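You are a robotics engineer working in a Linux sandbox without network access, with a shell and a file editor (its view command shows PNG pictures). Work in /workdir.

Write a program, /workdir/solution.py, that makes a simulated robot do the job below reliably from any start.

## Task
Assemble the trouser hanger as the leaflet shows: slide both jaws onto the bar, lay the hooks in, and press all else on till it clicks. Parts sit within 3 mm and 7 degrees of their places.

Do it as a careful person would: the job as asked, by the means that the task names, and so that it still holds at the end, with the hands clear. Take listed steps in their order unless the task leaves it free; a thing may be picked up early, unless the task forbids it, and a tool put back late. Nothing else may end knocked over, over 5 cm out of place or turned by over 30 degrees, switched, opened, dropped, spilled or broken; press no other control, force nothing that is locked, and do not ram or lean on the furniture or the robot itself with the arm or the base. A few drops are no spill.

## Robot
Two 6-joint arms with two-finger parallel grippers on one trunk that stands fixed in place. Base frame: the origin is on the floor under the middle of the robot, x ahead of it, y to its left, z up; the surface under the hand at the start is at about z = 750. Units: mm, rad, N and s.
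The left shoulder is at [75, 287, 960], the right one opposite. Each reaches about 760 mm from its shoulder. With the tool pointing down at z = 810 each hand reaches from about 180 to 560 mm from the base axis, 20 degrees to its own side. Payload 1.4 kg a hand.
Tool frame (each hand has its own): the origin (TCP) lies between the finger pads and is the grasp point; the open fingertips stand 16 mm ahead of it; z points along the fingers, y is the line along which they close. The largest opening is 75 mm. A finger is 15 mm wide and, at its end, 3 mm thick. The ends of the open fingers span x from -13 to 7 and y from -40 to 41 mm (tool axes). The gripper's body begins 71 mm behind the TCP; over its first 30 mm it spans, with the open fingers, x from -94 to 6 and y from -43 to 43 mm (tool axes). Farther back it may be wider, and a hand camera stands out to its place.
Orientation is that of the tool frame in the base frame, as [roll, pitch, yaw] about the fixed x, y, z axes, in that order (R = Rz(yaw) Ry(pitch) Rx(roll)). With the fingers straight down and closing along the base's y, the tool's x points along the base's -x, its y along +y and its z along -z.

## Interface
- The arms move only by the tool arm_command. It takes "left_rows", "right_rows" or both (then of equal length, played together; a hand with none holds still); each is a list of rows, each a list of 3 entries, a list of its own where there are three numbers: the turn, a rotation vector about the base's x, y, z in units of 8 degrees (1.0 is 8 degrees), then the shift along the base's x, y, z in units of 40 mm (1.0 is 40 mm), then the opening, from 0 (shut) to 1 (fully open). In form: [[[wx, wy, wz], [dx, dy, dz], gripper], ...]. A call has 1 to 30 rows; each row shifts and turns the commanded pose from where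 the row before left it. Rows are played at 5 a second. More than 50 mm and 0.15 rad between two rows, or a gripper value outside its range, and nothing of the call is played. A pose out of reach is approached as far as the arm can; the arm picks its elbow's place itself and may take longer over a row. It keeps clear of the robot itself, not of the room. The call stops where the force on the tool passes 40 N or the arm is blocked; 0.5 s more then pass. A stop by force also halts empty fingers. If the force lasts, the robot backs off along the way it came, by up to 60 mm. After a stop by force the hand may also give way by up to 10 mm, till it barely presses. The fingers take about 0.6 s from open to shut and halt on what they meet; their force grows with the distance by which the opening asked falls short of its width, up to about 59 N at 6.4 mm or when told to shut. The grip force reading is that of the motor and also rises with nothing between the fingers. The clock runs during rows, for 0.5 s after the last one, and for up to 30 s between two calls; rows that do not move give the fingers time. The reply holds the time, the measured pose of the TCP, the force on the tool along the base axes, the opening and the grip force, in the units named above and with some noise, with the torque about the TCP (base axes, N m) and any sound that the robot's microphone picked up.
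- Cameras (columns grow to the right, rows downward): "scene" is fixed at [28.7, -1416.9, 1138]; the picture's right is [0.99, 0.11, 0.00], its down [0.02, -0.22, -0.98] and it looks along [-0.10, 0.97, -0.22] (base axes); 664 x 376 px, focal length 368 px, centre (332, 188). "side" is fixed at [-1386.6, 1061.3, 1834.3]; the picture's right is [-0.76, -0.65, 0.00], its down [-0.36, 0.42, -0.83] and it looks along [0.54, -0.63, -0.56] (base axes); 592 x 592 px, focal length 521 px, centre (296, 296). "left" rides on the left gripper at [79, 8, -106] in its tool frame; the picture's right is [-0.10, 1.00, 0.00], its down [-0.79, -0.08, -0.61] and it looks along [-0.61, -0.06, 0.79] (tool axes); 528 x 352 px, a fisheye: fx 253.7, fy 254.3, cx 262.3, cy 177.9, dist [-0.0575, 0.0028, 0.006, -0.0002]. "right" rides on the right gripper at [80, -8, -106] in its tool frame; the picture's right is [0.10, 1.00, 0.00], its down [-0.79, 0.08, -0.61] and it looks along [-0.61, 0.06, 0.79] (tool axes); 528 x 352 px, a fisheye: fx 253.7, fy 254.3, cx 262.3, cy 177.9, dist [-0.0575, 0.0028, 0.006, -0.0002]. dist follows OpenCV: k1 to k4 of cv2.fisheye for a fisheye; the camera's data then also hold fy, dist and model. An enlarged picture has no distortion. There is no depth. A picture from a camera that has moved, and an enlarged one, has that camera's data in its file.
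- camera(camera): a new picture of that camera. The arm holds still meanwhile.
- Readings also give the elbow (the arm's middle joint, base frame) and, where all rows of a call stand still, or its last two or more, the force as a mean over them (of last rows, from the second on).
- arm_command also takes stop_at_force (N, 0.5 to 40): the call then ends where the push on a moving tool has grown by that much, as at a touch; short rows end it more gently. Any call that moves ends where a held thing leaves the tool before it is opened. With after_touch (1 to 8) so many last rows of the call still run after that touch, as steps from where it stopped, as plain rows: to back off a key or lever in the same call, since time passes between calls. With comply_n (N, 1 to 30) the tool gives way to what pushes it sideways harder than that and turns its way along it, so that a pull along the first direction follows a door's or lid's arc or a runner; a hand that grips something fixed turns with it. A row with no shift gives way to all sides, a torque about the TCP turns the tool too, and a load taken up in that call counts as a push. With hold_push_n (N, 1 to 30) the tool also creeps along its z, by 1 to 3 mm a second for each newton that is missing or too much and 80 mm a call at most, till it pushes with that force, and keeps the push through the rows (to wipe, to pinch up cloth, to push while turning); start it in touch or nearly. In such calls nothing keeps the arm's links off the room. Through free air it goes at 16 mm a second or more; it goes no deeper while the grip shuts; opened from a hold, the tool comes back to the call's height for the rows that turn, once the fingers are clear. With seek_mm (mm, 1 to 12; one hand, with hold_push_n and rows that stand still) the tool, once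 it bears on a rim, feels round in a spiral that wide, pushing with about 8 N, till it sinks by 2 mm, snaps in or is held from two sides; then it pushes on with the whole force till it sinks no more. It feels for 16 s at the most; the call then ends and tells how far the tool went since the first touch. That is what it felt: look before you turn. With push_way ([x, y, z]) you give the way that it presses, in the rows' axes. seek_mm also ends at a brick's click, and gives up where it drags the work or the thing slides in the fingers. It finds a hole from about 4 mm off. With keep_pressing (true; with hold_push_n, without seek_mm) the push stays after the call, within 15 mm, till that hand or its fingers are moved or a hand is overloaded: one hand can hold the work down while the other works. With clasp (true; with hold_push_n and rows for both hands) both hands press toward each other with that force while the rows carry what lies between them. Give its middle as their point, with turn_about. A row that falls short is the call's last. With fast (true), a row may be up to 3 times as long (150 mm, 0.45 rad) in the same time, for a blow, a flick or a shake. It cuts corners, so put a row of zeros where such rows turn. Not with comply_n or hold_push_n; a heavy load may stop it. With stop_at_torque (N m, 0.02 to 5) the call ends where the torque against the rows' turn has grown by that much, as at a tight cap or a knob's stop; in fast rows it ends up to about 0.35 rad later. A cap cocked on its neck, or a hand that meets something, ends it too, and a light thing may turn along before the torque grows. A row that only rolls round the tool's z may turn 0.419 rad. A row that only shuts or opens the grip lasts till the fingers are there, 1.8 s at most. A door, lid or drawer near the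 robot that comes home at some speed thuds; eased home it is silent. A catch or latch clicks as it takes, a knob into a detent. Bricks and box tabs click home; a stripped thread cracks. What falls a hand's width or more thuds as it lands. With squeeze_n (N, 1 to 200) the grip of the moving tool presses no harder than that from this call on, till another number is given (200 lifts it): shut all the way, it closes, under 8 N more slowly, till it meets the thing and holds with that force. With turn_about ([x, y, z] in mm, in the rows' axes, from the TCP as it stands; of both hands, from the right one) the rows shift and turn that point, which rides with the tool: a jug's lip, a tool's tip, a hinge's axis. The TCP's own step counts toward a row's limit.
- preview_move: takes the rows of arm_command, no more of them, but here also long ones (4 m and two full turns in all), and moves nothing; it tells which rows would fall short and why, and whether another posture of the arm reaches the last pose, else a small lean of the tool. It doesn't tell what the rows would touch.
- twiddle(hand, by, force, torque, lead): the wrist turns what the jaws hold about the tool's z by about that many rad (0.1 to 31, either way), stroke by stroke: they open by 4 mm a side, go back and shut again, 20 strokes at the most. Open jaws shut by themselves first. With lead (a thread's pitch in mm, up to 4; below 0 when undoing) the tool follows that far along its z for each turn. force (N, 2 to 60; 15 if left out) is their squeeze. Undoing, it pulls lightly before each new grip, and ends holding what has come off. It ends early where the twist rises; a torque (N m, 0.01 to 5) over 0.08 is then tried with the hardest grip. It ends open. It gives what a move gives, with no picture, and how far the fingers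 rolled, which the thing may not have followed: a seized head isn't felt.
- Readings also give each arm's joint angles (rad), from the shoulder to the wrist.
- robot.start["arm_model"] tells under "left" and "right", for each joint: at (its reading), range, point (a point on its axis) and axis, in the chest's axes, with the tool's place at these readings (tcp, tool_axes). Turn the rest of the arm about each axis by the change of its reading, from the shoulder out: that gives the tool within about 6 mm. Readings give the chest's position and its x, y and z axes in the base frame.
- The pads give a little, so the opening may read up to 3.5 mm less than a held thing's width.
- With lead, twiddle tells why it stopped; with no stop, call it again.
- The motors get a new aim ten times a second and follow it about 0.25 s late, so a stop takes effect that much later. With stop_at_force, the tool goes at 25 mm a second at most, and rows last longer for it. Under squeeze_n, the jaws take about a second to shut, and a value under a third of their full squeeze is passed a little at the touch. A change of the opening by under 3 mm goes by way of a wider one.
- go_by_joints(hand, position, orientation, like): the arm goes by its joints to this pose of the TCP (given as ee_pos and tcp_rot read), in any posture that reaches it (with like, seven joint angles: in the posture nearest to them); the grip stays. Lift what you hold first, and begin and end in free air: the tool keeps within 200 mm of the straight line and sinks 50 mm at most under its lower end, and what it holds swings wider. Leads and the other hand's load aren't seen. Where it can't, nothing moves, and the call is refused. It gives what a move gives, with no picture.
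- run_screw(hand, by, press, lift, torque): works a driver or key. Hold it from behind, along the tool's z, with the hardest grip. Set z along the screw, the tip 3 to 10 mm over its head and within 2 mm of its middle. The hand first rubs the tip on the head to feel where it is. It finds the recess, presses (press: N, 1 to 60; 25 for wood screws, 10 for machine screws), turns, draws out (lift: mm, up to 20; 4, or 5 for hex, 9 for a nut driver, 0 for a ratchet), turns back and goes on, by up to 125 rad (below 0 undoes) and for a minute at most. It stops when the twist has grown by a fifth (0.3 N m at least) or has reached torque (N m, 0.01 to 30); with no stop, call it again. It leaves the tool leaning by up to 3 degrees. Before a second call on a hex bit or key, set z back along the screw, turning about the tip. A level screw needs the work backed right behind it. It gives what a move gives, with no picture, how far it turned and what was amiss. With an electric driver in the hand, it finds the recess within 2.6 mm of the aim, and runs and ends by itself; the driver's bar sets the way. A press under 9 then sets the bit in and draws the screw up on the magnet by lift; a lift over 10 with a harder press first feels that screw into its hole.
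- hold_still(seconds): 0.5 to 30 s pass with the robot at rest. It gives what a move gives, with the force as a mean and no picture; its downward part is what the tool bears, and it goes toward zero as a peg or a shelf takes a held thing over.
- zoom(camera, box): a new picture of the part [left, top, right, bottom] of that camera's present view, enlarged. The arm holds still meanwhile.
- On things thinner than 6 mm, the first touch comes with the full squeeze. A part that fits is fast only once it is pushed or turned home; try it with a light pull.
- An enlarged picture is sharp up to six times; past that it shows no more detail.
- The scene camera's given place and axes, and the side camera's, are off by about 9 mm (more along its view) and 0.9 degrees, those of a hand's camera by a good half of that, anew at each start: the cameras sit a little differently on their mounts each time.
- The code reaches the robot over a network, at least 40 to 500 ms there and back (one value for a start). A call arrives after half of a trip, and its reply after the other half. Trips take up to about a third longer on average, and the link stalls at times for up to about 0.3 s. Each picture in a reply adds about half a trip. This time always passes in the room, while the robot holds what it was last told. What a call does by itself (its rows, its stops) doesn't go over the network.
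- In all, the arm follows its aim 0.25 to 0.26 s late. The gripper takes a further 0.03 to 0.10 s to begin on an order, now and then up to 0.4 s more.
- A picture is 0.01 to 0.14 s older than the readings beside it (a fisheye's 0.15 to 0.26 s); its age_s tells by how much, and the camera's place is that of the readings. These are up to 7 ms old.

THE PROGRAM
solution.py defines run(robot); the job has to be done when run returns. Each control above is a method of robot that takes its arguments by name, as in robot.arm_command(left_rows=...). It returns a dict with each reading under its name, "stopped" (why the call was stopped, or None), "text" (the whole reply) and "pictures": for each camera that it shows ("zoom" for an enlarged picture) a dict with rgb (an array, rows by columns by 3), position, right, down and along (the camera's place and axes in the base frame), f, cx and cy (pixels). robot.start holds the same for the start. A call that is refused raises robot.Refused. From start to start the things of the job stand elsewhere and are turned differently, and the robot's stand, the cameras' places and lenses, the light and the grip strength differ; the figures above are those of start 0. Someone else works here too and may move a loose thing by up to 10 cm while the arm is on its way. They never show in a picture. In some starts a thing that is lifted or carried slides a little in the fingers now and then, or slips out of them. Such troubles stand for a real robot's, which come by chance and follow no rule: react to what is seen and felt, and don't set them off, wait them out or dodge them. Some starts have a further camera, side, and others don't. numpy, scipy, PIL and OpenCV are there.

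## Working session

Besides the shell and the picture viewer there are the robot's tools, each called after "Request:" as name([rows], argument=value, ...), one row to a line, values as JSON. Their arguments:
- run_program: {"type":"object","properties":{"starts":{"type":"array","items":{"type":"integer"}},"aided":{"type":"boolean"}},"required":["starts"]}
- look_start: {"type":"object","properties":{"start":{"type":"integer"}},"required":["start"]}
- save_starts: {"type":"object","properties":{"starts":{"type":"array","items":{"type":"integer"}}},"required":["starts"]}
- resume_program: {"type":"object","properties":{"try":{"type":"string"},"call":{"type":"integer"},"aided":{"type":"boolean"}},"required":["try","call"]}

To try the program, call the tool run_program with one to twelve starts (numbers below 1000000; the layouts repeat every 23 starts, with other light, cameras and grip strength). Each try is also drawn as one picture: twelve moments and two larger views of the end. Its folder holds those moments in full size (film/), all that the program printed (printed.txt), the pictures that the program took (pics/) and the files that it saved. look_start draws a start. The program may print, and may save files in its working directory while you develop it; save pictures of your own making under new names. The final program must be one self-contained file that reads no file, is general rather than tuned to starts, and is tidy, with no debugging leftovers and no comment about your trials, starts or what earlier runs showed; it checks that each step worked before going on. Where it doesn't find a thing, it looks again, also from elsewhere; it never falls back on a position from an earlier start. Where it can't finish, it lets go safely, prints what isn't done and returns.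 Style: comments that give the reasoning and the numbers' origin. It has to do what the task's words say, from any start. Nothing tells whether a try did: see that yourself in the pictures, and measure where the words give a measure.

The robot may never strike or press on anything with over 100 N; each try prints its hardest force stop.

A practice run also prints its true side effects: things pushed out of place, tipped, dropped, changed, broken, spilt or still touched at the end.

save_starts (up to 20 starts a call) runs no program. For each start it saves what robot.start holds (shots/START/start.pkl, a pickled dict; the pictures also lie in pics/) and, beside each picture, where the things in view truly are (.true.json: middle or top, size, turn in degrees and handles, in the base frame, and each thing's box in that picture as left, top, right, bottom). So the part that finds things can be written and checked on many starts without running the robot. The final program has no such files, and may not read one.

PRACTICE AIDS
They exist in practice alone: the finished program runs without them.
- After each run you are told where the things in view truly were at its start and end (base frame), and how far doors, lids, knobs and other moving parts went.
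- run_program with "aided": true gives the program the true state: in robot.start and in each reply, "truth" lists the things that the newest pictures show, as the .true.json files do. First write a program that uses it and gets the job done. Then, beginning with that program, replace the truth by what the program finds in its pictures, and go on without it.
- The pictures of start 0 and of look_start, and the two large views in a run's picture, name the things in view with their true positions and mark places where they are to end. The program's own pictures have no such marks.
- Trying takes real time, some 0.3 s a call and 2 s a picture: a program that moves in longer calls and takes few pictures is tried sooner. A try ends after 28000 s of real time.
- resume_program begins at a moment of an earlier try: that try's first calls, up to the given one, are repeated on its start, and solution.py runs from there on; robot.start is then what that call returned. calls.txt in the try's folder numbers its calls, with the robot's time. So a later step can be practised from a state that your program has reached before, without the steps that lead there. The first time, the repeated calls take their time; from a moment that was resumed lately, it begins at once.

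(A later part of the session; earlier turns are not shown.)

```bash
cd /workdir && cat src/75_fitting.py; cat dev/dbg.py
```

```text
# --------------------------------------------------------------------------------------
# Fitting a part to the hanger
# --------------------------------------------------------------------------------------

# Where a part is tried if it catches on a rim: mm along and across the line of sight, which is the less sure.
TRIALS = ((0, 0), (0, 0), (0.9, 0), (-0.9, 0), (0, 0.8), (0, -0.8))
# Forces, in turn till it clicks.  Harder pressing would tilt a part that is held between the fingers.
# The joints' friction adds up to 10 N, and the arm stops at 40 N.
HELD_PRESSES, FINGERTIP_PRESSES = (4, 10, 14), (8, 15, 22)
JAW_PLAY = 6.0  # the fingers push a jaw without gripping it, so that it can follow the bar


class Fitting(Handling):
    frame_astray = False

    @property
    def frame(self):
        return next(part for part in self.bench.parts if part.kind is FRAME)

    def base_of(self, seat):
        return self.frame if seat.on is None else seat.on.part

    # ---- looking at the hanger

    def sight_hanger(self, view, arm, point, reach=0):
        """Locates the hanger, most exactly near a point of it: first as a whole, then the jaws, which have play."""
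        frame, others = self.frame, [arm.body()] + self.bench.parts
        frame.touched()
        x, y, _ = apply(frame.T, point)
        frame.T = level = flat(x, y, yaw_of(frame.T)) @ shift(*-np.asarray(point[:2]))
        for far in (reach, reach + 12):
            if far:
                frame.T = best_of(search(view, frame, others, far, (-2, 0, 2), point))[1]
            if fit(view, frame, others, [3, 3, 1, 0.6, 0.6, 3], point, riders=self.bench.riders(frame)).share > 0.45:
                break
            frame.T = level
        else:
            self.frame_astray = True
            raise Setback("the frame is no longer where it was")
        for jaw in [part for part in self.bench.riders(frame) if part.kind is JAW]:
            x, y, _ = jaw.local[:3, 3]  # the bar leaves it 0.6 mm to either side
            jaw.local = pose(rot(yaw_of(jaw.local) * UP), (x, np.clip(y, -0.6, 0.6), 0))
            fit(view, jaw, others, [1, 0.2, 0.1, 0.3, 0.1, 1], (0, 0, 6), riders=self.bench.riders(jaw))

    def sight_jaw(self, arm, jaw, reach):
        """Locates a jaw and the frame each by itself."""
        frame, others = self.frame, [arm.body()] + self.bench.parts
        point = (math.copysign(JAW_PLACE, jaw.local[0, 3]), 0, 6)
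        view = arm.zoom(apply(frame.T, point), 90)
        jaw.ride_on(None)
        try:
            self.sight_hanger(view, arm, point, reach)
            jaw.T = frame.T @ shift(z=-TABLE) @ flat(*(inv(frame.T) @ jaw.T)[:2, 3], 0)
            jaw.T = best_of(search(view, jaw, others, reach, (-4, 0, 4)))[1]
            share = fit(view, jaw, others, [3, 3, 0.3, 1, 0.5, 3], (0, 0, 6), riders=self.bench.riders(jaw)).share
            self.sight_hanger(view, arm, point)
        finally:
            jaw.ride_on(frame)
        note('jaw', jaw.local[:3, 3], np.degrees(yaw_of(jaw.local)), share)
        return share > 0.45 and abs(jaw.local[1, 3]) < 3.5 and abs(yaw_of(jaw.local)) < 0.15

    def find_hanger(self):
        """Looks for the frame with all that is on it, whose patch in a picture is no longer that of one part."""
        frame = self.frame
        before, riders = frame.T, self.bench.riders(frame)
        for arm, T in self.viewpoints(frame.centre, 170):
            self.go(arm, T, 75)
            view, others = arm.zoom(before[:3, 3], 300), [arm.body()] + riders
            guesses = []
            for turn in np.radians(range(-60, 61, 4)):
                frame.T = flat(*before[:2, 3], yaw_of(before) + turn)
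                guesses += search(view, frame, others, 115, per_mm=0.4)
            for _, frame.T in sorted(guesses, key=lambda guess: -guess[0])[:3]:
                reaches = (9, 7, 5, 3, 2, 1.5, 1, 0.6)
                if fit(view, frame, others, [20, 20, 4, 1, 1, 6], None, reaches, riders).share > 0.6:
                    self.frame_astray = False
                    return
            frame.T = before
        raise Setback("the frame is not to be found")

    def look_at(self, arm, seat, reach=0):
        point = apply(seat.in_frame, seat.key)
        view = arm.zoom(apply(self.frame.T, point) + 10 * UP, 42 if seat.on is None and not reach else 60)
        self.sight_hanger(view, arm, point, reach)
        if arm.load:
            self.check_load(arm, view)
        return view

    def first_look_at(self, arm, seat):
        """A jaw slides easily, so the one on that side is located anew too."""
        for jaw in self.bench.riders(self.frame):
            if jaw.kind is JAW and jaw.local[0, 3] * seat.in_frame[0, 3] > 0:
                self.sight_jaw(arm, jaw, 9)
                return self.look_at(arm, seat)
        return self.look_at(arm, seat, 9)

    def locate(self, arm, part, reach=10):
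        if part.seat:
            self.look_at(arm, part.seat, reach)
        elif self.bench.riders(part):
            self.sight_hanger(arm.zoom(part.centre, part.shape.radius), arm, part.shape.middle, reach)
        else:
            super().locate(arm, part, reach)

    def offset(self, seat, part):
        """Where the part's key point is, from its place."""
        return apply(inv(self.base_of(seat).T @ seat.local) @ part.T, seat.key) - seat.key

    def sits(self, view, arm, seat):
        """Whether the picture shows the part in its seat.  If it shows it perched nearby, that pose is noted."""
        part, seated = seat.part, self.base_of(seat).T @ seat.local
        others = [arm.body()] + [other for other in self.bench.parts if other is not part]
        body = Body(part.shape, seated)
        share = fit(view, body, others, [1, 1, 1, 1.5, 1.5, 2], seat.key).share
        if share < 0.88:
            starts = [Body(part.shape, shift(z=height) @ seated) for height in (0, *seat.entries)]
            share, body = best_of([(share + 0.02, body), find_propped(view, starts, others, 10, range(-12, 13, 6))])
        note('sits', str(seat), share, self.offset(seat, body), np.degrees(rotvec((inv(seated) @ body.T)[:3, :3])))
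        sits = share > 0.6 and np.linalg.norm(self.offset(seat, body)) < 2.8
        part.T = body.T if share > 0.8 and not sits else seated
        return sits

    # ---- laying in and pressing on

    def tool_over(self, seat, part, height):
        return self.base_of(seat).T @ seat.local @ shift(z=height) @ inv(part.local)

    def insert(self, seat, option):
        arm = option.grip.arm
        part, clicks = arm.load, arm.clicks
        part.T = part.T @ inv(option.T) @ nearest_equal(part.kind, option.T, self.frame.T)
        # A lever hides its jaw, so that is first looked at from beside.
        beside = shift(*self.frame.T[:3, 0] * -0.42 * seat.in_frame[0, 3] * (part.kind is LEVER))
        self.approach(arm, beside @ self.tool_over(seat, part, 0))
        self.first_look_at(arm, seat)
        if part.kind is LEVER:
            self.go(arm, self.tool_over(seat, part, 0))
        try:
            if not any(self.lower_into(arm, seat, trial) for trial in TRIALS):
                raise Setback(f"the {seat} does not go in")
            for force in HELD_PRESSES[1:]:
                if seat.clicks and arm.clicks == clicks:
                    arm.press(force)
                    note('pressed', force, self.offset(seat, part))
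        except Setback:
            if arm.clicks == clicks:  # otherwise it is fast, and lifting it would lift the hanger
                raise
        arm.load = None
        part.ride_on(self.base_of(seat))
        part.local, part.seat, seat.part = seat.local, seat, part
        try:
            self.let_go(arm, 9)
        finally:
            seat.has_clicked = arm.clicks > clicks
        view = self.look_at(arm, seat, 4)
        seat.doubtful = not (seat.has_clicked or self.sits(view, arm, seat))

    def lower_into(self, arm, seat, trial):
        """One try at lowering the held part past its rims.  True if it got down or clicked."""
        part, clicks = arm.load, arm.clicks

        def higher_than(level):
            return arm.clicks == clicks and self.offset(seat, part)[2] > level

        for entry in seat.entries:
            if higher_than(entry - 3):
                self.line_up(arm, seat, entry, trial)
                note('aligned', self.offset(seat, part))
            while higher_than(entry - 2) and arm.tap(1.5):
                pass
            if higher_than(max(entry - 2, 2.5)):
                arm.press(2)  # enough to slide down a chamfer
            note('entered', self.offset(seat, part))
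            if higher_than(max(entry - 2, 2.5)):
                break
        else:
            if higher_than(2.5):
                self.look_at(arm, seat)
                arm.glide(self.tool_over(seat, part, 0), step=3)
            if higher_than(-5):
                arm.press(HELD_PRESSES[0])
                note('pressed', 4, self.offset(seat, part))
            if not higher_than(seat.down):
                return True
        # It stands on a rim, whose height is known.  That tells the distance better than a picture does.
        sight = part.centre - arm.camera(arm.q)[:3, 3]
        part.T = shift(*sight / sight[2] * np.clip(entry - self.offset(seat, part)[2], -2, 1)) @ part.T
        note('RIM')
        return False

    def line_up(self, arm, seat, entry, trial):
        """Holds the part just over a rim, so that the shoulder alone, which also draws it in, lowers it inside."""
        part, clicks, hover = arm.load, arm.clicks, 1.7
        if self.offset(seat, part)[2] > entry + 6:
            arm.glide(self.tool_over(seat, part, entry + 3.5))
        for _ in range(6):  # the wrist has some play that no reading shows, so each few pulses need a new look
            if arm.clicks > clicks:
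                return
            self.look_at(arm, seat)
            key, gap = apply(part.local, seat.key), self.offset(seat, part)[2] - entry
            aside = arm.descent(key) * np.clip(gap, 0.8, 2.6) + arm.T[:2, :2] @ trial
            goal = shift(*aside, hover) @ self.tool_over(seat, part, entry)
            if gap < 0.4:
                arm.trim(shift(z=hover - gap) @ arm.T, key, 1.5, 0.9, 3)
            elif arm.trim(goal, key, 0.45, 1.1, 1.0, pulses=0):
                return
            if arm.clicks == clicks:
                arm.trim(goal, key, 0.35, 0.9, 0.8, pulses=3)

    def press_on(self, seat):
        """Presses on a part with the shut fingers, which leaves it free to find its own way.  True at a click."""
        def spot():
            point = apply(seat.part.T, [seat.key])
            return np.r_[point[0, :2], TABLE + Relief(self.bench).height[self.bench.cells(point)]]

        def touching(heading, lean):
            T = hand_pose(spot(), heading, lean)
            return T @ shift(*TIP - corner(lean))

        def corner(lean):
            """The fingers lean a little, so that it is known which corner of their 12 mm wide ends touches."""
            return TIP + [4.5 if lean > 0 else -5.5, 0, 0]

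        stances = itertools.product(self.arms, yaw_of(self.frame.T) + np.radians([90, -90]), (0.1, -0.1, 0.3))
        arm, heading, lean = min(stances, key=lambda s: s[0].strain(touching(*s[1:])) + 4 * abs(s[2]))
        self.go(arm, touching(heading, lean), 40)
        view = self.first_look_at(arm, seat)
        if not (seat.has_clicked or self.sits(view, arm, seat)):
            seat.doubtful = True
            raise Setback(f"the {seat} is not ready to be pressed")
        arm.glide(shift(z=6) @ touching(heading, lean), 0)
        self.look_at(arm, seat)
        clicks, point = arm.clicks, corner(lean)
        arm.trim(shift(*arm.descent(point) * 2.5, 3.5) @ touching(heading, lean), point, 0.7, 1, 5)
        floor = spot()[2] - 3
        while arm.clicks == clicks and apply(arm.T, point)[2] > floor and arm.tap(1.5):
            pass
        for force in FINGERTIP_PRESSES:
            if arm.clicks == clicks and apply(arm.T, point)[2] > floor:
                arm.press(force, point)
                note('pushed', force, apply(arm.T, point) - spot())
        arm.rise()
        return arm.clicks > clicks

    # ---- the jaws

    def slide_on(self, seat, option):
        """Sets a jaw down just off the bar's end, whose taper leads it on, and pushes it to its place."""
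        arm = option.grip.arm
        jaw, frame, start = arm.load, self.frame, seat.stations[0]
        end = (math.copysign(STOP_PLACE, start[0, 3]), 0, 6)

        def look(reach):
            view = arm.zoom(apply(frame.T, end), 75)
            self.sight_hanger(view, arm, end, reach)
            self.check_load(arm, view)
            return frame.T @ start @ inv(jaw.local)

        self.approach(arm, frame.T @ start @ inv(jaw.local))
        arm.glide(shift(z=3) @ look(8))
        arm.trim(shift(z=1) @ look(0), TIP, 1, 1, 1)
        arm.tap(1)
        tool = inv(jaw.local)
        arm.load = None
        jaw.ride_on(frame)
        jaw.seat, seat.part = seat, jaw
        arm.fingers(option.grip.hold.width + JAW_PLAY)
        self.push_jaw(arm, seat, shift(z=1.5) @ tool)

    def adjust_jaw(self, seat, grip):
        """Pushes a jaw by its hinge posts, above the end stop, back to its place."""
        arm, jaw, tool = grip.arm, seat.part, shift(z=3.7) @ grip.tool
        self.grip_in_use = grip
        self.go(arm, jaw.T @ tool, grip.hold.width + JAW_PLAY + 6)
        self.follow_jaw(arm, seat, 9)
        arm.glide(shift(z=2) @ jaw.T @ tool)
        self.follow_jaw(arm, seat, 4)
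        arm.trim(jaw.T @ tool, TIP, 1, 0.7, 1.5)
        arm.fingers(grip.hold.width + JAW_PLAY)
        self.push_jaw(arm, seat, tool)

    def push_jaw(self, arm, seat, tool):
        """With the fingers loosely round the jaw at `tool`, moves it along the bar, looking after each push."""
        jaw, frame = seat.part, self.frame
        frame_at_first, extra = frame.T, 0.0
        for _ in range(10):
            way = -self.offset(seat, jaw)[0]
            if abs(way) < 0.9:
                break
            sense = np.sign(way)
            step = way if abs(way) < 6 else sense * min(abs(way) - 2.5, 22)
            goal = frame.T @ shift(jaw.local[0, 3] + step + sense * (JAW_PLAY / 2 + extra)) @ tool
            if abs(way) < 6:
                arm.trim(goal, TIP, 0.5, 1.2, 2, pulses=6)
            else:
                arm.glide(goal, step=4)
            jaw.local = shift(step) @ jaw.local
            self.follow_jaw(arm, seat, abs(step) + 4)
            extra += 0.6 * (abs(self.offset(seat, jaw)[0] + way) < 0.4)  # the finger did not get to it
            if apart(frame.shape, frame.T, frame_at_first) > 25:
                seat.doubtful = abs(jaw.local[0, 3]) > BAR_END + 10
                raise Setback(f"the {seat} jams and pushes the frame away")
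        self.let_go(arm, 4)
        self.follow_jaw(arm, seat, 4)

    def follow_jaw(self, arm, seat, reach):
        jaw = seat.part
        expected = jaw.local
        if not self.sight_jaw(arm, jaw, reach):
            jaw.local, seat.doubtful = expected, True
            raise Setback(f"the {seat} is not on the bar")
# ---- development harness: logging, checkpoints (never part of the final program)
import pickle,time,os,sys,traceback,json
np.set_printoptions(precision=2, suppress=True, linewidth=220)
CFG=globals().get('CFG',{})
class Spy:
    def __init__(s,robot): s._r=robot; s.start=robot.start; s.n=0; s.t=robot.start['time_s']; s.truth=robot.start.get('truth'); s.Refused=robot.Refused; s.calls=[]; s.pics=0
    def __getattr__(s,name):
        def f(**k):
            if len(s.calls)>int(CFG.get('max',1700)): raise RuntimeError('cap')
            r=getattr(s._r,name)(**k); s.n+=1; s.t=r.get('time_s',s.t)
            if name in('zoom','camera'): s.pics+=1; s.truth=r.get('truth')
            s.calls.append((s.n,name,sys._getframe(2).f_code.co_name,k,{a:b for a,b in r.items() if a not in('pictures','text')}))
            extra=[a for a in r if a not in s.start and a!='truth' and 'joints allow' not in a and 'it has an f' not in a and 'mean force' not in a]
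            extra=[a for a in extra if not a.startswith('stop') and a!='taken']
            if extra or r['stopped']: note('REPLY',{a:r[a] for a in extra},r['stopped'] or '')
            return r
        return f
SPY=None; FITS=[]
_LOG=open('log.txt','w') if 'OFFLINE' not in globals() else sys.stdout
def note(*a): print(f'[{SPY.n} p{SPY.pics} {SPY.t:.0f}s]',*[np.round(x,2) if isinstance(x,float) else x for x in a],flush=True,file=_LOG)
_NAMES={id(k.shape):k.name for k in KINDS+FALLEN}
_TN={'frame':'white hanger frame','large hook':'large grey hook','small hook':'small grey hook','jaw':'blue hanger jaw','neck cover':'white neck cover','button':'red size button','pad':'black grip pad','lever':'white hanger lever','spring':'wide steel spring','end stop':'grey end stop'}
_fit=fit
def fit(view,body,others,slack,pivot=None,*aa,**k):
    T0=body.T.copy(); r=_fit(view,body,others,slack,pivot,*aa,**k); who=sys._getframe(1).f_code.co_name
    if who not in('find','find_propped','<listcomp>') and id(body.shape) in _NAMES:
        d=inv(T0)@body.T; pv=body.shape.middle if pivot is None else np.asarray(pivot,float)
        FITS.append(dict(pic=SPY.pics,call=SPY.n,who=who,name=_NAMES[id(body.shape)],view=view.T.copy(),T0=T0,T=body.T.copy(),share=r.share,others=[(_NAMES.get(id(o.shape)) or float(2*np.abs(o.shape.pieces[0][:,1]).min()),o.T.copy()) for o in others if o is not body]))
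        if r.count==0 and who=='sight_hanger': pass
        elif r.share<0.7 or np.linalg.norm(apply(d,pv)-pv)>1.5 or np.linalg.norm(rotvec(d[:3,:3]))>0.035: note('   fit',who,_NAMES[id(body.shape)],f'{r.share:.2f}/{r.count}',apply(d,pv)-pv,np.degrees(rotvec(d[:3,:3])).round(1))
    return r
_ff=find_fingertips
def find_fingertips(arm):
    global fit
    keep,fit=fit,_fit
    try: r=_ff(arm)
    finally: fit=keep
    note('fingers',arm.side,float(r[0]),(r[1]@inv(arm.stated_mount))[:3,3]); return r
def _show(a):
    if isinstance(a,Option): return f'<{a.grip.arm.side} hold{tuple(np.round(a.grip.hold[:5],0).tolist())} lean {a.grip.lean} cost {a.cost:.1f} at {a.T[:2,3].round()} {np.degrees(yaw_of(a.T)):.0f}>'
    if isinstance(a,Arm): return a.side
    if isinstance(a,Kind): return a.name
    return str(a)
def _trace(cls,name):
    f=getattr(cls,name)
    def g(self,*a,**k): note('>>',name,*map(_show,a)); return f(self,*a,**k)
    setattr(cls,name,g)
for _n in('pick','insert','slide_on','set_aside','move_frame','draw_in','find_hanger','look_for','press_on','adjust_jaw','reexamine','press_popped','turn_up','set_down','inspect'):
    if hasattr(Job,_n): _trace(Job,_n)
class _P(pickle.Pickler):
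    def persistent_id(s,o):
        if isinstance(o,Spy): return 'robot'
        if isinstance(o,Kind): return 'k'+o.name
        if isinstance(o,Shape) and id(o) in _NAMES: return 's'+_NAMES[id(o)]
        if isinstance(o,type) and globals().get(o.__name__) is o: return 'c'+o.__name__
class _U(pickle.Unpickler):
    def persistent_load(s,i):
        if i=='robot': return SPY
        if i[0]=='c': return globals()[i[1:]]
        k=next(k for k in KINDS+FALLEN if k.name==i[1:]); return k if i[0]=='k' else k.shape
def checkpoint(job):
    import gzip
    with gzip.open(f'ck_{SPY.t:.1f}.pkl','wb',1) as f: _P(f).dump((SPY.n,job))
    note('CHECKPOINT call',SPY.n,'cpu',round(time.process_time()))
def load_checkpoint(f):
    import gzip
    n,job=_U(gzip.open(f,'rb')).load()
    for old,new in zip(job.seats,[s for st in leaflet_steps() for s in st]):
        old.__dict__.update({k:v for k,v in new.__dict__.items() if k not in('part','on','has_clicked','doubtful') or k not in old.__dict__})
    return n,job
_advance=Job.advance
def _adv(self,seat): checkpoint(self); note('==== advance',str(seat)); return _advance(self,seat)
Job.advance=_adv
def show_parts(job):
    for p in job.bench.parts: note('   part',str(p),p.centre,round(np.degrees(yaw_of(p.T))))
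def run(robot):
    global SPY
    import glob
    SPY=Spy(robot); t0=time.time()
    try:
        if SPY.t>0:
            fs=glob.glob(f'/workdir/runs/{CFG["resume"]}/ck_*.pkl'); f=min(fs,key=lambda f:abs(float(f.split('ck_')[1][:-4])-SPY.t)); print('resume',f,SPY.t)
            SPY.n,job=load_checkpoint(f)
        else:
            job=Job(SPY); job.survey(); show_parts(job); note('missing',[k.name for k in job.bench.missing()])
        main(job)
    except Exception: print(traceback.format_exc()[-900:])
    finally:
        pickle.dump(dict(fits=FITS,calls=SPY.calls,start={k:v for k,v in robot.start.items()}),open('data.pkl','wb')); print('real',round(time.time()-t0),'cpu',round(time.process_time()))
def main(job): job.assemble(); checkpoint(job); job.withdraw(); print('OPEN:',[str(s) for s in job.open_seats()]); note('END',[str(s) for s in job.open_seats()])
def _sb(self,*a): Exception.__init__(self,*a); note('SETBACK',*a)
Setback.__init__=_sb
_lc=load_checkpoint
def load_checkpoint(f):
    n,job=_lc(f)
    if '/013_' in f: job.bench.weed()
    if not hasattr(job.bench,'last_seen'): job.bench.last_seen={}
    for a in job.arms:
        if not hasattr(a,'bias'): a.breakaway=Arm.BREAKAWAY; a.clicks=getattr(a,'clicks',0); a.pops=0; a.bias=np.zeros(6); a.aim_is_sure=True
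    if not hasattr(job,'grip_in_use'): job.grip_in_use=None; job.hemmed_in=[]
    job.bench.last_seen={(next(x for x in KINDS if x.name==k) if isinstance(k,str) else k):v for k,v in job.bench.last_seen.items()}
    if not hasattr(job,'searches'): job.searches=collections.Counter()
    for p in job.bench.parts: p.__dict__.setdefault('propped',False)
    if '/015_' in f:
        for p in job.bench.parts:
            if p.seat is not None and p.kind is not JAW: p.local=p.seat.local
    return n,job
if 'OFFLINE' in globals():
    _OldGrip=collections.namedtuple("Grip","arm hold lean tool"); _lc2=load_checkpoint
    def load_checkpoint(f):
        global Grip
        keep=Grip
        if int(f.split('runs/')[1][:3])<=22: Grip=_OldGrip
        try: return _lc2(f)
        finally: Grip=keep
```

```bash
cd /workdir && cat src/30_vision.py; cat dev/L.py dev/t_sits.py; cat src/55_leaflet.py | sed -n 10,44p
```

```text
# --------------------------------------------------------------------------------------
# Vision: a part is located by laying its edges on the edges in a picture
# --------------------------------------------------------------------------------------

class View:
    """A picture, taken with the camera at pose T."""

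    def __init__(self, picture, T):
        self.T = T
        self.rgb = np.asarray(picture["rgb"])
        self.size = np.array(self.rgb.shape[1::-1])
        self.focal = np.array([picture["f"], picture.get("fy", picture["f"])], float)
        self.centre = np.array([picture["cx"], picture["cy"]], float)
        self.dist = np.array(picture["dist"], float) if picture.get("model") == "fisheye" else None

    def image(self):
        return cv2.GaussianBlur(self.rgb.astype(np.float32), (0, 0), 0.8)

    @property
    def eye(self):
        return self.T[:3, 3]

    def project(self, points):
        v = (np.asarray(points, float) - self.eye) @ self.T[:3, :3]
        if self.dist is None:
            return v[..., :2] / np.maximum(v[..., 2:], 1e-3) * self.focal + self.centre
        off = np.hypot(v[..., :1], v[..., 1:2]) + 1e-9
        angle = np.minimum(np.arctan2(off, v[..., 2:]), 1.7)
        return v[..., :2] / off * angle * np.polyval([*self.dist[::-1], 1], angle ** 2) * self.focal + self.centre

    def on_plane(self, pixels, height):
        """Where the pixels' rays meet a level plane; rays that miss it end far away."""
        v = (np.asarray(pixels, float) - self.centre) / self.focal
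        if self.dist is not None:
            v = cv2.fisheye.undistortPoints(v.reshape(-1, 1, 2), np.eye(3), self.dist).reshape(-1, 2)
        rays = np.c_[v, np.ones(len(v))] @ self.T[:3, :3].T
        return self.eye + rays * (height - self.eye[2]) / np.minimum(rays[:, 2:], -0.02)

    def inside(self, pixels):
        ok = ((pixels > 3) & (pixels < self.size - 3)).all(axis=-1)
        if self.dist is not None:  # the fisheye's picture is black beyond about 1 rad
            ok &= np.linalg.norm((pixels - self.centre) / self.focal, axis=-1) < 1.0
        return ok

    def sample(self, pixels):
        return cv2.remap(self.image, (pixels - 0.5).astype(np.float32), None, cv2.INTER_LINEAR,
                         borderMode=cv2.BORDER_REPLICATE)

    def silhouette(self, bodies, grow):
        mask = np.zeros(self.size[::-1], np.uint8)
        for body in bodies:
            for piece in body.shape.pieces:
                # Midpoints let the hull follow the lines that the fisheye bends.
                points = (piece[:, None] + piece).reshape(-1, 3) / 2 if len(piece) <= 8 else piece
                pixels = np.clip(self.project(apply(body.T, points)), -5000, 5000).astype(np.int32)
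                cv2.fillConvexPoly(mask, cv2.convexHull(pixels), 1)
        return cv2.dilate(mask, np.ones((2 * grow + 1,) * 2, np.uint8)) > 0


class Body:
    """A shape at a pose.  With a carrier it keeps its pose relative to that and moves along."""

    def __init__(self, shape, T):
        self.shape, self.carrier, self.local = shape, None, T

    @property
    def T(self):
        return self.local if self.carrier is None else self.carrier.T @ self.local

    @T.setter
    def T(self, T):
        self.local = T if self.carrier is None else inv(self.carrier.T) @ T

    @property
    def centre(self):
        return apply(self.T, self.shape.middle)

    def ride_on(self, carrier):
        T = self.T
        self.carrier = carrier
        self.T = T


def ramp(value, zero, one):
    return np.clip((value - zero) / (one - zero), 0, 1)


def likeness(rgb, colour):
    """0 to 1.  The green mat has about half as much red as green; white, grey and black have as much."""
    r, g, b = (rgb[..., i] + 6.0 for i in range(3))
    if colour == "mat":
        return ramp(r / g, 0.84, 0.68) * (1 - likeness(rgb, "blue"))
    if colour == "blue":  # in a bright picture its blue is clipped, and it pales
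        return np.maximum(ramp(b / g, 1.14, 1.3), ramp(b, 195, 225) * ramp(b - r, 45, 70) * ramp(b - g, 3, 16))
    if colour == "red":
        return ramp(r / g, 1.2, 1.6)
    neutral = ramp(r / g, 0.68, 0.84) * ramp(r / g, 1.7, 1.4)
    return 0.6 + 0.4 * neutral if colour == "steel" else neutral  # steel also mirrors what is around it


Edges = collections.namedtuple("Edges", "points across along outline")


def visible_edges(view, body, others, most):
    """At most about `most` edge points of the body that neither it nor the others hide."""
    T = body.T
    points, rounded, across, along, outline = body.shape.edges(apply(inv(T), view.eye))
    keep = np.flatnonzero(view.inside(view.project(apply(T, points))))
    keep = keep[::max(1, round(len(keep) / most))]
    world = apply(T, points[keep])
    sight = unit(view.eye - world)
    seen = np.ones(len(keep), bool)
    for other in [o for o in others if o is not body] + [body]:
        offset = other.centre - view.eye
        near = seen & (offset @ offset - (sight @ offset) ** 2 < (other.shape.radius + 1) ** 2)
        if near.any():
            back = inv(other.T)
            seen[near] = ~other.shape.hides(apply(back, world[near]), apply(back, view.eye),
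                                            -0.05 if other is body else 0.4)
    keep = keep[seen]
    return Edges(apply(T, rounded[keep]), across[keep] @ T[:3, :3].T, along[keep] @ T[:3, :3].T, outline[keep])


def tone(rgb):
    """The square root evens out the grain between dark and bright faces."""
    return np.sqrt(rgb + 10) * 20


def match_edges(view, edges, colour, reach):
    """For each edge point: how far outward the picture's edge lies, how clear it is, and its noise."""
    pixels = view.project(edges.points)
    step = view.project(edges.points + 0.1 * edges.across) - pixels
    per_mm = np.linalg.norm(step, axis=1) * 10
    side = unit(view.project(edges.points + 0.1 * edges.along) - pixels) * np.clip(0.3 * np.median(per_mm), 0.7, 2.5)
    span = np.clip(reach * np.median(per_mm), 1.5, 40)
    offsets = np.arange(-int(span) - 3, int(span) + 4)
    line = pixels[:, None] + offsets[:, None] * unit(step)[:, None]
    profile = sum(view.sample(line + k * side[:, None]) for k in (-1, 0, 1)) / 3
    tones = tone(profile)
    slope = np.linalg.norm(tones[:, 2:] - tones[:, :-2], axis=2) / 2
    before, here, after = slope[:, :-2], slope[:, 1:-1], slope[:, 2:]
    peak = (here >= before) & (here > after) & (here > 2.5)
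    place = offsets[2:-2] + 0.5 * (before - after) / np.minimum(before - 2 * here + after, -1e-6)
    like = likeness(profile, colour)
    inner, outer = like[:, :-4], like[:, 4:]
    right_colours = inner * np.where(edges.outline[:, None], 1 - 0.4 * outer, outer)
    clarity = peak * (0.15 + 0.85 * right_colours) * here / (here + 8)
    best = np.arange(len(pixels)), np.argmax(clarity * np.exp(-(offsets[2:-2] / span) ** 2), axis=1)
    noise = np.hypot(0.08, 0.35 / per_mm) * np.where(edges.outline, 1, 1.6)  # the model's and the pixels' share
    return np.where(clarity[best] > 0, place[best], 0) / per_mm, clarity[best], noise


Fit = collections.namedtuple("Fit", "share count")


def fit(view, body, others, slack, pivot=None, reaches=(2, 1.2, 0.7, 0.4, 0.4), riders=()):
    """Moves the body, with the `riders` that it carries, onto its edges in the picture, in ever narrower searches.

    `slack` is how far its pose may be off: mm along and degrees about its own axes, at `pivot`.
    Returns the share of the edge points in sight that found their edge, and how many were in sight.
    """
    pivot = body.shape.middle if pivot is None else np.asarray(pivot, float)
    prior = 1 / np.r_[slack[:3], np.radians(slack[3:])] ** 2
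    total = np.zeros(6)
    for reach in reaches:
        matches = []
        for member in (body, *riders):
            edges = visible_edges(view, member, others, 250 if reach > 1 else 500)
            if len(edges.points) >= 12:
                matches.append((*edges, *match_edges(view, edges, member.shape.colour, reach)))
        if not matches:
            return Fit(0.0, 0)
        points, across, _, outline, offset, clarity, noise = map(np.concatenate, zip(*matches))
        across = across @ body.T[:3, :3]
        J = np.c_[across, np.cross(apply(inv(body.T), points) - pivot, across)]
        change = np.zeros(6)
        for softness in (0.8, 0.5, 0.3, 0.2):
            width = np.maximum(softness * reach, 1.5 * noise)
            weight = clarity / (1 + ((offset - J @ change) / width) ** 2) ** 2 / (noise ** 2 + (0.1 * reach) ** 2)
            weight /= 6  # neighbouring points share their errors
            H = (J.T * weight) @ J + np.diag(prior)
            change = np.linalg.solve(H, J.T @ (weight * offset) - prior * total)
        total += change
        body.T = body.T @ motion(pivot, change)
    found = (clarity > 0.15) & (np.abs(offset - J @ change) < 3 * noise)
    # Edges between two faces of one colour are often too faint to see, so they count for less.
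    return Fit(np.average(found, weights=np.where(outline, 1, 0.4)), len(found))


def search(view, body, others, reach, degrees=(0,), pivot=None, per_mm=1.6):
    """Tries all level shifts up to `reach` at the given turns.  Returns (score, pose) for each turn."""
    centre = body.centre if pivot is None else apply(body.T, pivot)
    scale = view.focal[0] / np.linalg.norm(centre - view.eye)
    shrink = min(1.0, per_mm / scale)
    small = cv2.resize(view.image, None, fx=shrink, fy=shrink, interpolation=cv2.INTER_AREA)
    like = likeness(small, body.shape.colour).astype(np.float32)
    gx, gy, lx, ly = (cv2.Sobel(a, cv2.CV_32F, *d) / 8 for a in (tone(small), like) for d in ((1, 0), (0, 1)))
    xx, xy, yy = (np.sum(a * b, axis=2) for a, b in ((gx, gx), (gx, gy), (gy, gy)))
    kernel = np.ones((3, 3), np.uint8)
    near_colour = 0.3 + 0.7 * cv2.dilate(like, kernel)
    half = int(reach * scale * shrink) + 1
    maps = []  # for each of 16 outward directions: how well each pixel would do as such an edge
    for c, s in ((math.cos(a), math.sin(a)) for a in np.arange(16) * np.pi / 8):
        square = np.maximum(xx * (c * c) + xy * (2 * c * s) + yy * (s * s), 0)
        slope = np.sqrt(square)
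        score = (square / (xx + yy + 1e-6)) ** 2 * slope / (slope + 6) * near_colour
        score *= 0.7 + np.clip(-2 * (lx * c + ly * s), -0.6, 0.3)
        maps.append(np.pad(cv2.GaussianBlur(cv2.dilate(score, kernel), (0, 0), 0.8), half + 1, constant_values=0.1))
    pixels_per_shift = (view.project(centre + np.eye(3)[:2]) - view.project(centre)).T * shrink
    others = [o for o in others if o is not body]
    results = []
    for turn in np.radians(degrees):
        trial = Body(body.shape, turned(body.T, centre, turn))
        edges = visible_edges(view, trial, others, 160)
        if len(edges.points) < 12:
            results.append((0.0, trial.T))
            continue
        pixels = view.project(edges.points)
        normal = (view.project(edges.points + 0.1 * edges.along) - pixels)[:, ::-1] * [1, -1]
        normal *= np.sign(np.sum(normal * (view.project(edges.points + 0.1 * edges.across) - pixels), axis=1))[:, None]
        directions = np.round(np.arctan2(normal[:, 1], normal[:, 0]) * 8 / np.pi).astype(int) % 16
        weights = np.where(edges.outline, 1.0, 0.4).astype(np.float32)
        votes = np.zeros((2 * half + 1,) * 2, np.float32)
        for (x, y), k, weight in zip((pixels * shrink).astype(int) + 1, directions, weights):
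            votes += weight * maps[k][y:y + 2 * half + 1, x:x + 2 * half + 1]
        y, x = np.unravel_index(np.argmax(votes), votes.shape)
        step = np.linalg.solve(pixels_per_shift, [x - half, y - half])
        results.append((votes[y, x] / weights.sum(), shift(*step) @ trial.T))
    return results


def best_of(results):
    return max(results, key=lambda result: result[0])


def blobs(view, known):
    """Patches of a wide picture that are neither mat nor a known body: (colour, bench points) for each."""
    rows, columns = np.indices(view.size[::-1])
    pixels = np.stack([columns, rows], axis=-1) + 0.5
    free = view.inside(pixels) & ~view.silhouette(known, 3)
    for colour in ("white", "blue", "red"):  # "white" also takes grey, black and steel
        count, labels, stats, _ = cv2.connectedComponentsWithStats(
            (free & (likeness(view.image, colour) > 0.5)).astype(np.uint8))
        for label in range(1, count):
            if 20 < stats[label, cv2.CC_STAT_AREA] < 25000:
                mask = (labels == label).astype(np.uint8)
                rim = max(cv2.findContours(mask, cv2.RETR_EXTERNAL, cv2.CHAIN_APPROX_NONE)[0], key=len)[:, 0]
                yield colour, view.on_plane(rim + 0.5, TABLE + 8)


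def enclosing_ball(patch):
    (x, y), radius = cv2.minEnclosingCircle(patch[:, :2].astype(np.float32))
    return np.array([x, y, patch[0, 2]]), radius


def share_in_sight(view, body, others):
    """How much of the body is in the picture and not behind one of the others."""
    points = apply(body.T, body.shape.points[::len(body.shape.points) // 60])
    seen = view.inside(view.project(points))
    for other in others:
        if other is not body:
            seen &= ~other.shape.hides(apply(inv(other.T), points), apply(inv(other.T), view.eye), -0.5)
    return seen.mean()


def has_its_shade(view, body, others):
    """Against the mat's green, black is about 0.6 times as bright, grey 1.6, steel 1.9 and white 2.3."""
    low, high = dict(black=(0, 1.05), grey=(1.05, 9), steel=(0.9, 9), white=(1.3, 9)).get(body.shape.colour, (0, 9))
    green = view.image[::2, ::2, 1]
    own = green[(view.silhouette([body], 0) & ~view.silhouette(others, 2))[::2, ::2]]
    mat = green[likeness(view.image[::2, ::2], "mat") > 0.9]
    return len(own) > 0 and len(mat) > 0 and low < np.percentile(own, 75) / np.median(mat) < high


def find(view, kind, centre, reach, others):
    """The best poses of one kind near `centre`, at any turn, as (share of edges found, body)."""
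    shape = kind.shape
    start = Body(shape, flat(*centre[:2], 0) @ shift(*-shape.middle[:2]))
    coarse = 6 / shape.radius ** 0.6  # so coarse that a turn of 5 degrees moves no edge by much over a pixel
    results = search(view, start, others, reach, range(0, kind.period, 10), per_mm=coarse)
    scores = np.array([score for score, _ in results])
    peaks = (scores >= np.roll(scores, 1)) & (scores >= np.roll(scores, -1)) & (scores > max(0.8 * scores.max(), 0.33))
    found = []
    for i in [i for i in np.argsort(-scores) if peaks[i]][:3]:
        body = Body(shape, results[i][1])
        body.T = best_of(search(view, body, others, 2 + shape.radius / 25, (-5, -2.5, 0, 2.5, 5), None, 1.5 * coarse))[1]
        reaches = [r for r in (9, 7, 5, 4, 3) if r < shape.radius / 10] + [3, 2, 1.5, 1, 0.6, 0.5]
        share = fit(view, body, others, [30, 30, 25, 3, 3, 10], reaches=reaches).share
        if (share > 0.55 and abs(body.T[2, 3] - TABLE) < 35 and share_in_sight(view, body, others) > 0.55
                and has_its_shade(view, body, others)):
            found.append((share, body))
    return found


def find_propped(view, bodies, others, reach, degrees):
    """The best pose, near one of the bodies, of a part that may lean on something: (share of edges found, body)."""
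    guesses = []
    for body, tilt in itertools.product(bodies, [(0, 0, 0)] + circle(0, 0, 0.33, 0, 6)):
        start = Body(body.shape, motion(body.centre, (0, 0, 0, *tilt)) @ body.T)
        guesses += [(score, Body(body.shape, T)) for score, T in search(view, start, others, reach, degrees)]
    return best_of([(fit(view, body, others, [8, 8, 8, 12, 12, 8], reaches=(3, 2, 2, 1.5, 1, 0.6, 0.4)).share, body)
                    for _, body in sorted(guesses, key=lambda guess: -guess[0])[:8]])


def recognise(view, colour, patch, kinds, others):
    """The part in a patch as (share of edges found, kind, pose), or None."""
    centre, radius = enclosing_ball(patch)
    found = []
    for kind in kinds:
        size = kind.shape.radius
        if (kind.shape.colour if kind.shape.colour in ("blue", "red") else "white") == colour \
                and 0.55 * size < radius < 1.3 * size + 10:
            for share, body in find(view, kind, centre, 8 + size / 4, others):
                # A mere corner of something larger can find most of a small part's edges.
                fills_patch = (np.linalg.norm(view.project(patch) - view.project(body.centre), axis=1).max()
                               < np.linalg.norm(view.project(apply(body.T, kind.shape.corners))
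                                                - view.project(body.centre), axis=1).max() * (1 + 5 / size))
                if share > (0.65 if fills_patch else 0.85):
                    found.append((share, kind, body.T))
    return best_of(found) if found else None
import sys,os,json,glob,pickle,time; sys.path.insert(0,'/workdir/dev')
from mont import mont
from plot import panel
for _f in sorted(glob.glob('/workdir/src/*.py')): exec(compile(open(_f).read(),_f,'exec'))
np.set_printoptions(precision=2, suppress=True, linewidth=200)
KIND={'white hanger frame':'frame','large grey hook':'large hook','small grey hook':'small hook','blue hanger jaw':'jaw','white neck cover':'cover','red size button':'button','black grip pad':'pad','white hanger lever':'lever','wide steel spring':'spring','grey end stop':'stop'}
def draw(view,bodies,others=(),up=1,flip=True,crop=False):
    im=cv2.resize(view.rgb[:,:,::-1],None,fx=up,fy=up,interpolation=cv2.INTER_CUBIC); allp=[]
    for b in bodies:
        e=visible_edges(view,b,list(others)+list(bodies),3000)
        if not len(e.points): continue
        off,st,no=match_edges(view,e,b.shape.colour,0.4); ok=(st>0.15)&(np.abs(off)<3*no)
        P=view.project(e.points)*up; allp.append(P)
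        for p,o in zip(P,ok): cv2.circle(im,(int((p[0]-.5)*16),int((p[1]-.5)*16)),14,(0,255,0) if o else (0,0,255),-1,cv2.LINE_AA,4)
    if crop and allp:
        P=np.vstack(allp); lo=np.maximum(P.min(0)-15,0).astype(int); hi=(P.max(0)+15).astype(int); im=im[lo[1]:hi[1],lo[0]:hi[0]]
    return np.ascontiguousarray(im[::-1,::-1]) if flip else im
def true_pose(t,shape):
    return flat(*t['centre'][:2],np.radians(t['yaw']))@shift(-shape.middle[0],-shape.middle[1])
def truth_of(s):
    T={}
    for f in glob.glob(f'/workdir/shots/{s}/pics/*.true.json'):
        for t in json.load(open(f))['things']:
            if t['name'] in KIND: T[(t['name'],tuple(t['centre']))]=t
    return list(T.values())
def loadpic(f):
    c=json.load(open(f[:-4]+'.json')); c['rgb']=cv2.imread(f)[:,:,::-1].copy(); return c
class _R: pass
def replay(run):
    D=pickle.load(open(f'/workdir/runs/{run}/data.pkl','rb')); r=_R(); r.start=D['start']
    fs=[f for f in sorted(glob.glob(f'/workdir/runs/{run}/pics/*.png')) if not os.path.basename(f).startswith('000')]
    L=[l for l in D['log'] if l['what'] in('wide','fingers','blob')]; assert len(L)==len(fs),(len(L),len(fs))
    for l,f in zip(L,fs): l['file']=f
    return D,{s:Arm(r,s) for s in('left','right')}
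GOOD=(0,1,2,3,4,5,6,8,10,11)
OFFLINE=1
_plain={k:globals()[k] for k in('fit','find_fingertips')}
exec(open('/workdir/dev/dbg.py').read()); globals().update(_plain)
def rundata(run):
    D=pickle.load(open(f'/workdir/runs/{run}/data.pkl','rb'))
    D['files']=[None]+sorted([f for f in glob.glob(f'/workdir/runs/{run}/pics/*.png') if not os.path.basename(f).startswith('000')],key=lambda f:int(os.path.basename(f).split('_')[0]))
    n=sum(c[1] in('zoom','camera') for c in D['calls']); D['files']=[None]+D['files'][len(D['files'])-n:]
    return D
def ck(run,k=-1):
    global SPY
    r=_R(); r.start={'time_s':0}; r.Refused=None; SPY=Spy(r)
    fs=sorted(glob.glob(f'/workdir/runs/{run}/ck_*.pkl'),key=lambda f:float(f.split('ck_')[1][:-4])); return load_checkpoint(fs[k])[1]
BYNAME={k.name:k for k in KINDS+FALLEN}
def refit(D,f):
    v=View(loadpic(D['files'][f['pic']]),f['view']); O=[Body(BYNAME[n].shape if isinstance(n,str) else hand_shape(round(n)),T) for n,T in f['others']]
    return v,Body(BYNAME[f['name']].shape,f['T'].copy()),O
def overlay(D,pic):
    F=[f for f in D['fits'] if f['pic']==pic]
    if not F: return np.ascontiguousarray(cv2.imread(D['files'][pic])[::-1,::-1])
    F=list({(f['name'],f['who']):f for f in F}.values())
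    im=cv2.imread(D['files'][pic])
    for f,col in zip(F,[(0,255,0),(0,255,255),(255,255,0),(255,0,255)]*3):
        v,b,O=refit(D,f); e=visible_edges(v,b,O,3000)
        if not len(e.points): continue
        off,st,no=match_edges(v,e,b.shape.colour,0.4); ok=(st>0.15)&(np.abs(off)<3*no)
        for p,o in zip(v.project(e.points),ok): cv2.circle(im,(int((p[0]-.5)*16),int((p[1]-.5)*16)),16,col if o else (0,0,255),-1,cv2.LINE_AA,4)
    return np.ascontiguousarray(im[::-1,::-1])
def pulses(run,base=None):
    D=rundata(run); j=ck(run,0); A={a.side:a for a in j.arms}; out=[]
    n0=int(open(f'/workdir/runs/{run}/log.txt').read().split('CHECKPOINT call ')[1].split()[0])
    if D['start']['time_s']==0:
        rr=_R(); rr.start=D['start']; n0=0; old=A; A={s:Arm(rr,s) for s in A}
        for s in A: A[s].errors=old[s].errors
    for n,name,who,k,r in D['calls']:
        if name=='go_by_joints' and n>n0:
            a=A[k['hand']]; a.aim=pose(Rotation.from_euler('xyz',k['orientation']).as_matrix(),k['position']); a.read(r)
        if name!='arm_command' or n<=n0: continue
        side='left' if 'left_rows' in k else 'right'; a=A[side]; q0=a.q; prev=a.kin.inverse(a.aim); aims=[]
        for w,d,g in k[side+'_rows']:
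            a.aim=pose(rot(np.radians(w)*8)@a.aim[:3,:3],a.aim[:3,3]+np.array(d)*40); aims.append(a.kin.inverse(a.aim))
        a.read(r); out.append(dict(n=n,who=who,side=side,q0=q0,prev=prev,aims=np.array(aims),q=a.q,w=a.width,tip=a.tip,lev=a.leverage(a.q),r=r))
        if r['stopped']: a.aim=a.kin.forward(a.q)
    return out
exec(open('/workdir/dev/L.py').read())
import re
ENT={s.kind.name:s.entries for st in leaflet_steps() for s in st}
ims=[];lab=[]
for d in sorted(glob.glob('runs/02[35]_*')):
    run=d[5:]; D=rundata(run)
    for f in D['fits']:
        if f['who']=='sits' and f['share']<float(sys.argv[1]) and f['name'] in sys.argv[2:]:
            v,b,O=refit(D,f); t=time.time()
            sh,body=find_propped(v,[Body(b.shape,shift(z=h)@f['T0']) for h in (0,*ENT[f['name']])],O,10,range(-12,13,6))
            dd=inv(f['T0'])@body.T
            print(run[-2:],f['pic'],f['name'],'%.2f -> %.2f'%(f['share'],sh),dd[:3,3].round(1),np.degrees(rotvec(dd[:3,:3])).round(),'%.1fs'%(time.time()-t))
    """

    def __init__(self, kind, position, entries=(), down=3.5, key=(0, 0, 0), on=None, clicks=True):
        self.kind, self.local, self.on, self.clicks = kind, shift(*position), on, clicks
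        self.entries, self.down, self.key = entries, down, np.array(key, float)
        self.in_frame = self.local if on is None else on.local @ self.local
        self.stations = [self.in_frame]  # the poses, in the frame's axes, to which a hand brings the part
        if kind is JAW:
            self.stations.insert(0, shift(math.copysign(JAW_START, position[0])))
        self.part = None
        self.has_clicked = self.doubtful = False

    def __str__(self):
        return self.kind.name + {-1: " on the left", 0: "", 1: " on the right"}[int(np.sign(self.in_frame[0, 3]))]


# The places along the bar are scaled from the leaflet's view from above by the bar's 332 mm.
JAW_PLACE, STOP_PLACE, BAR_END = 118.0, 155.0, 166.0
JAW_START = BAR_END + 18 + 3  # half a jaw and a small gap beyond the bar's end


def leaflet_steps():
    """Steps 2 to 7 of the leaflet.  Within one of these lists the order is free."""
    jaws = [Seat(JAW, (side * JAW_PLACE, 0, 0), clicks=False) for side in (-1, 1)]
    return [
        [Seat(SMALL_HOOK, (0, 0, 0), (16.5, 9.3), 2.8, clicks=False)],
        [Seat(LARGE_HOOK, (0, 0, 0), (9.3,), 2.8, key=(0, 22, 3), clicks=False)],
        [Seat(BUTTON, (0, 0, 11.9), (7.2,))],
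        [Seat(COVER, (0, 28, 2.2), (9.6,))],
        jaws,
        [Seat(PAD, (0, -52, 3.15), (1.9,), on=jaw) for jaw in jaws]
        + [Seat(STOP, (side * STOP_PLACE, 0, 0), (8.5, 4.7), 1.6) for side in (-1, 1)],
        [Seat(LEVER, (0, 0, 11.3), (8.2,), key=(0, 0, 4), on=jaw) for jaw in jaws],
        [Seat(SPRING, (0, -24, 0), (18.9, 2.5), on=jaw) for jaw in jaws],
    ]
```

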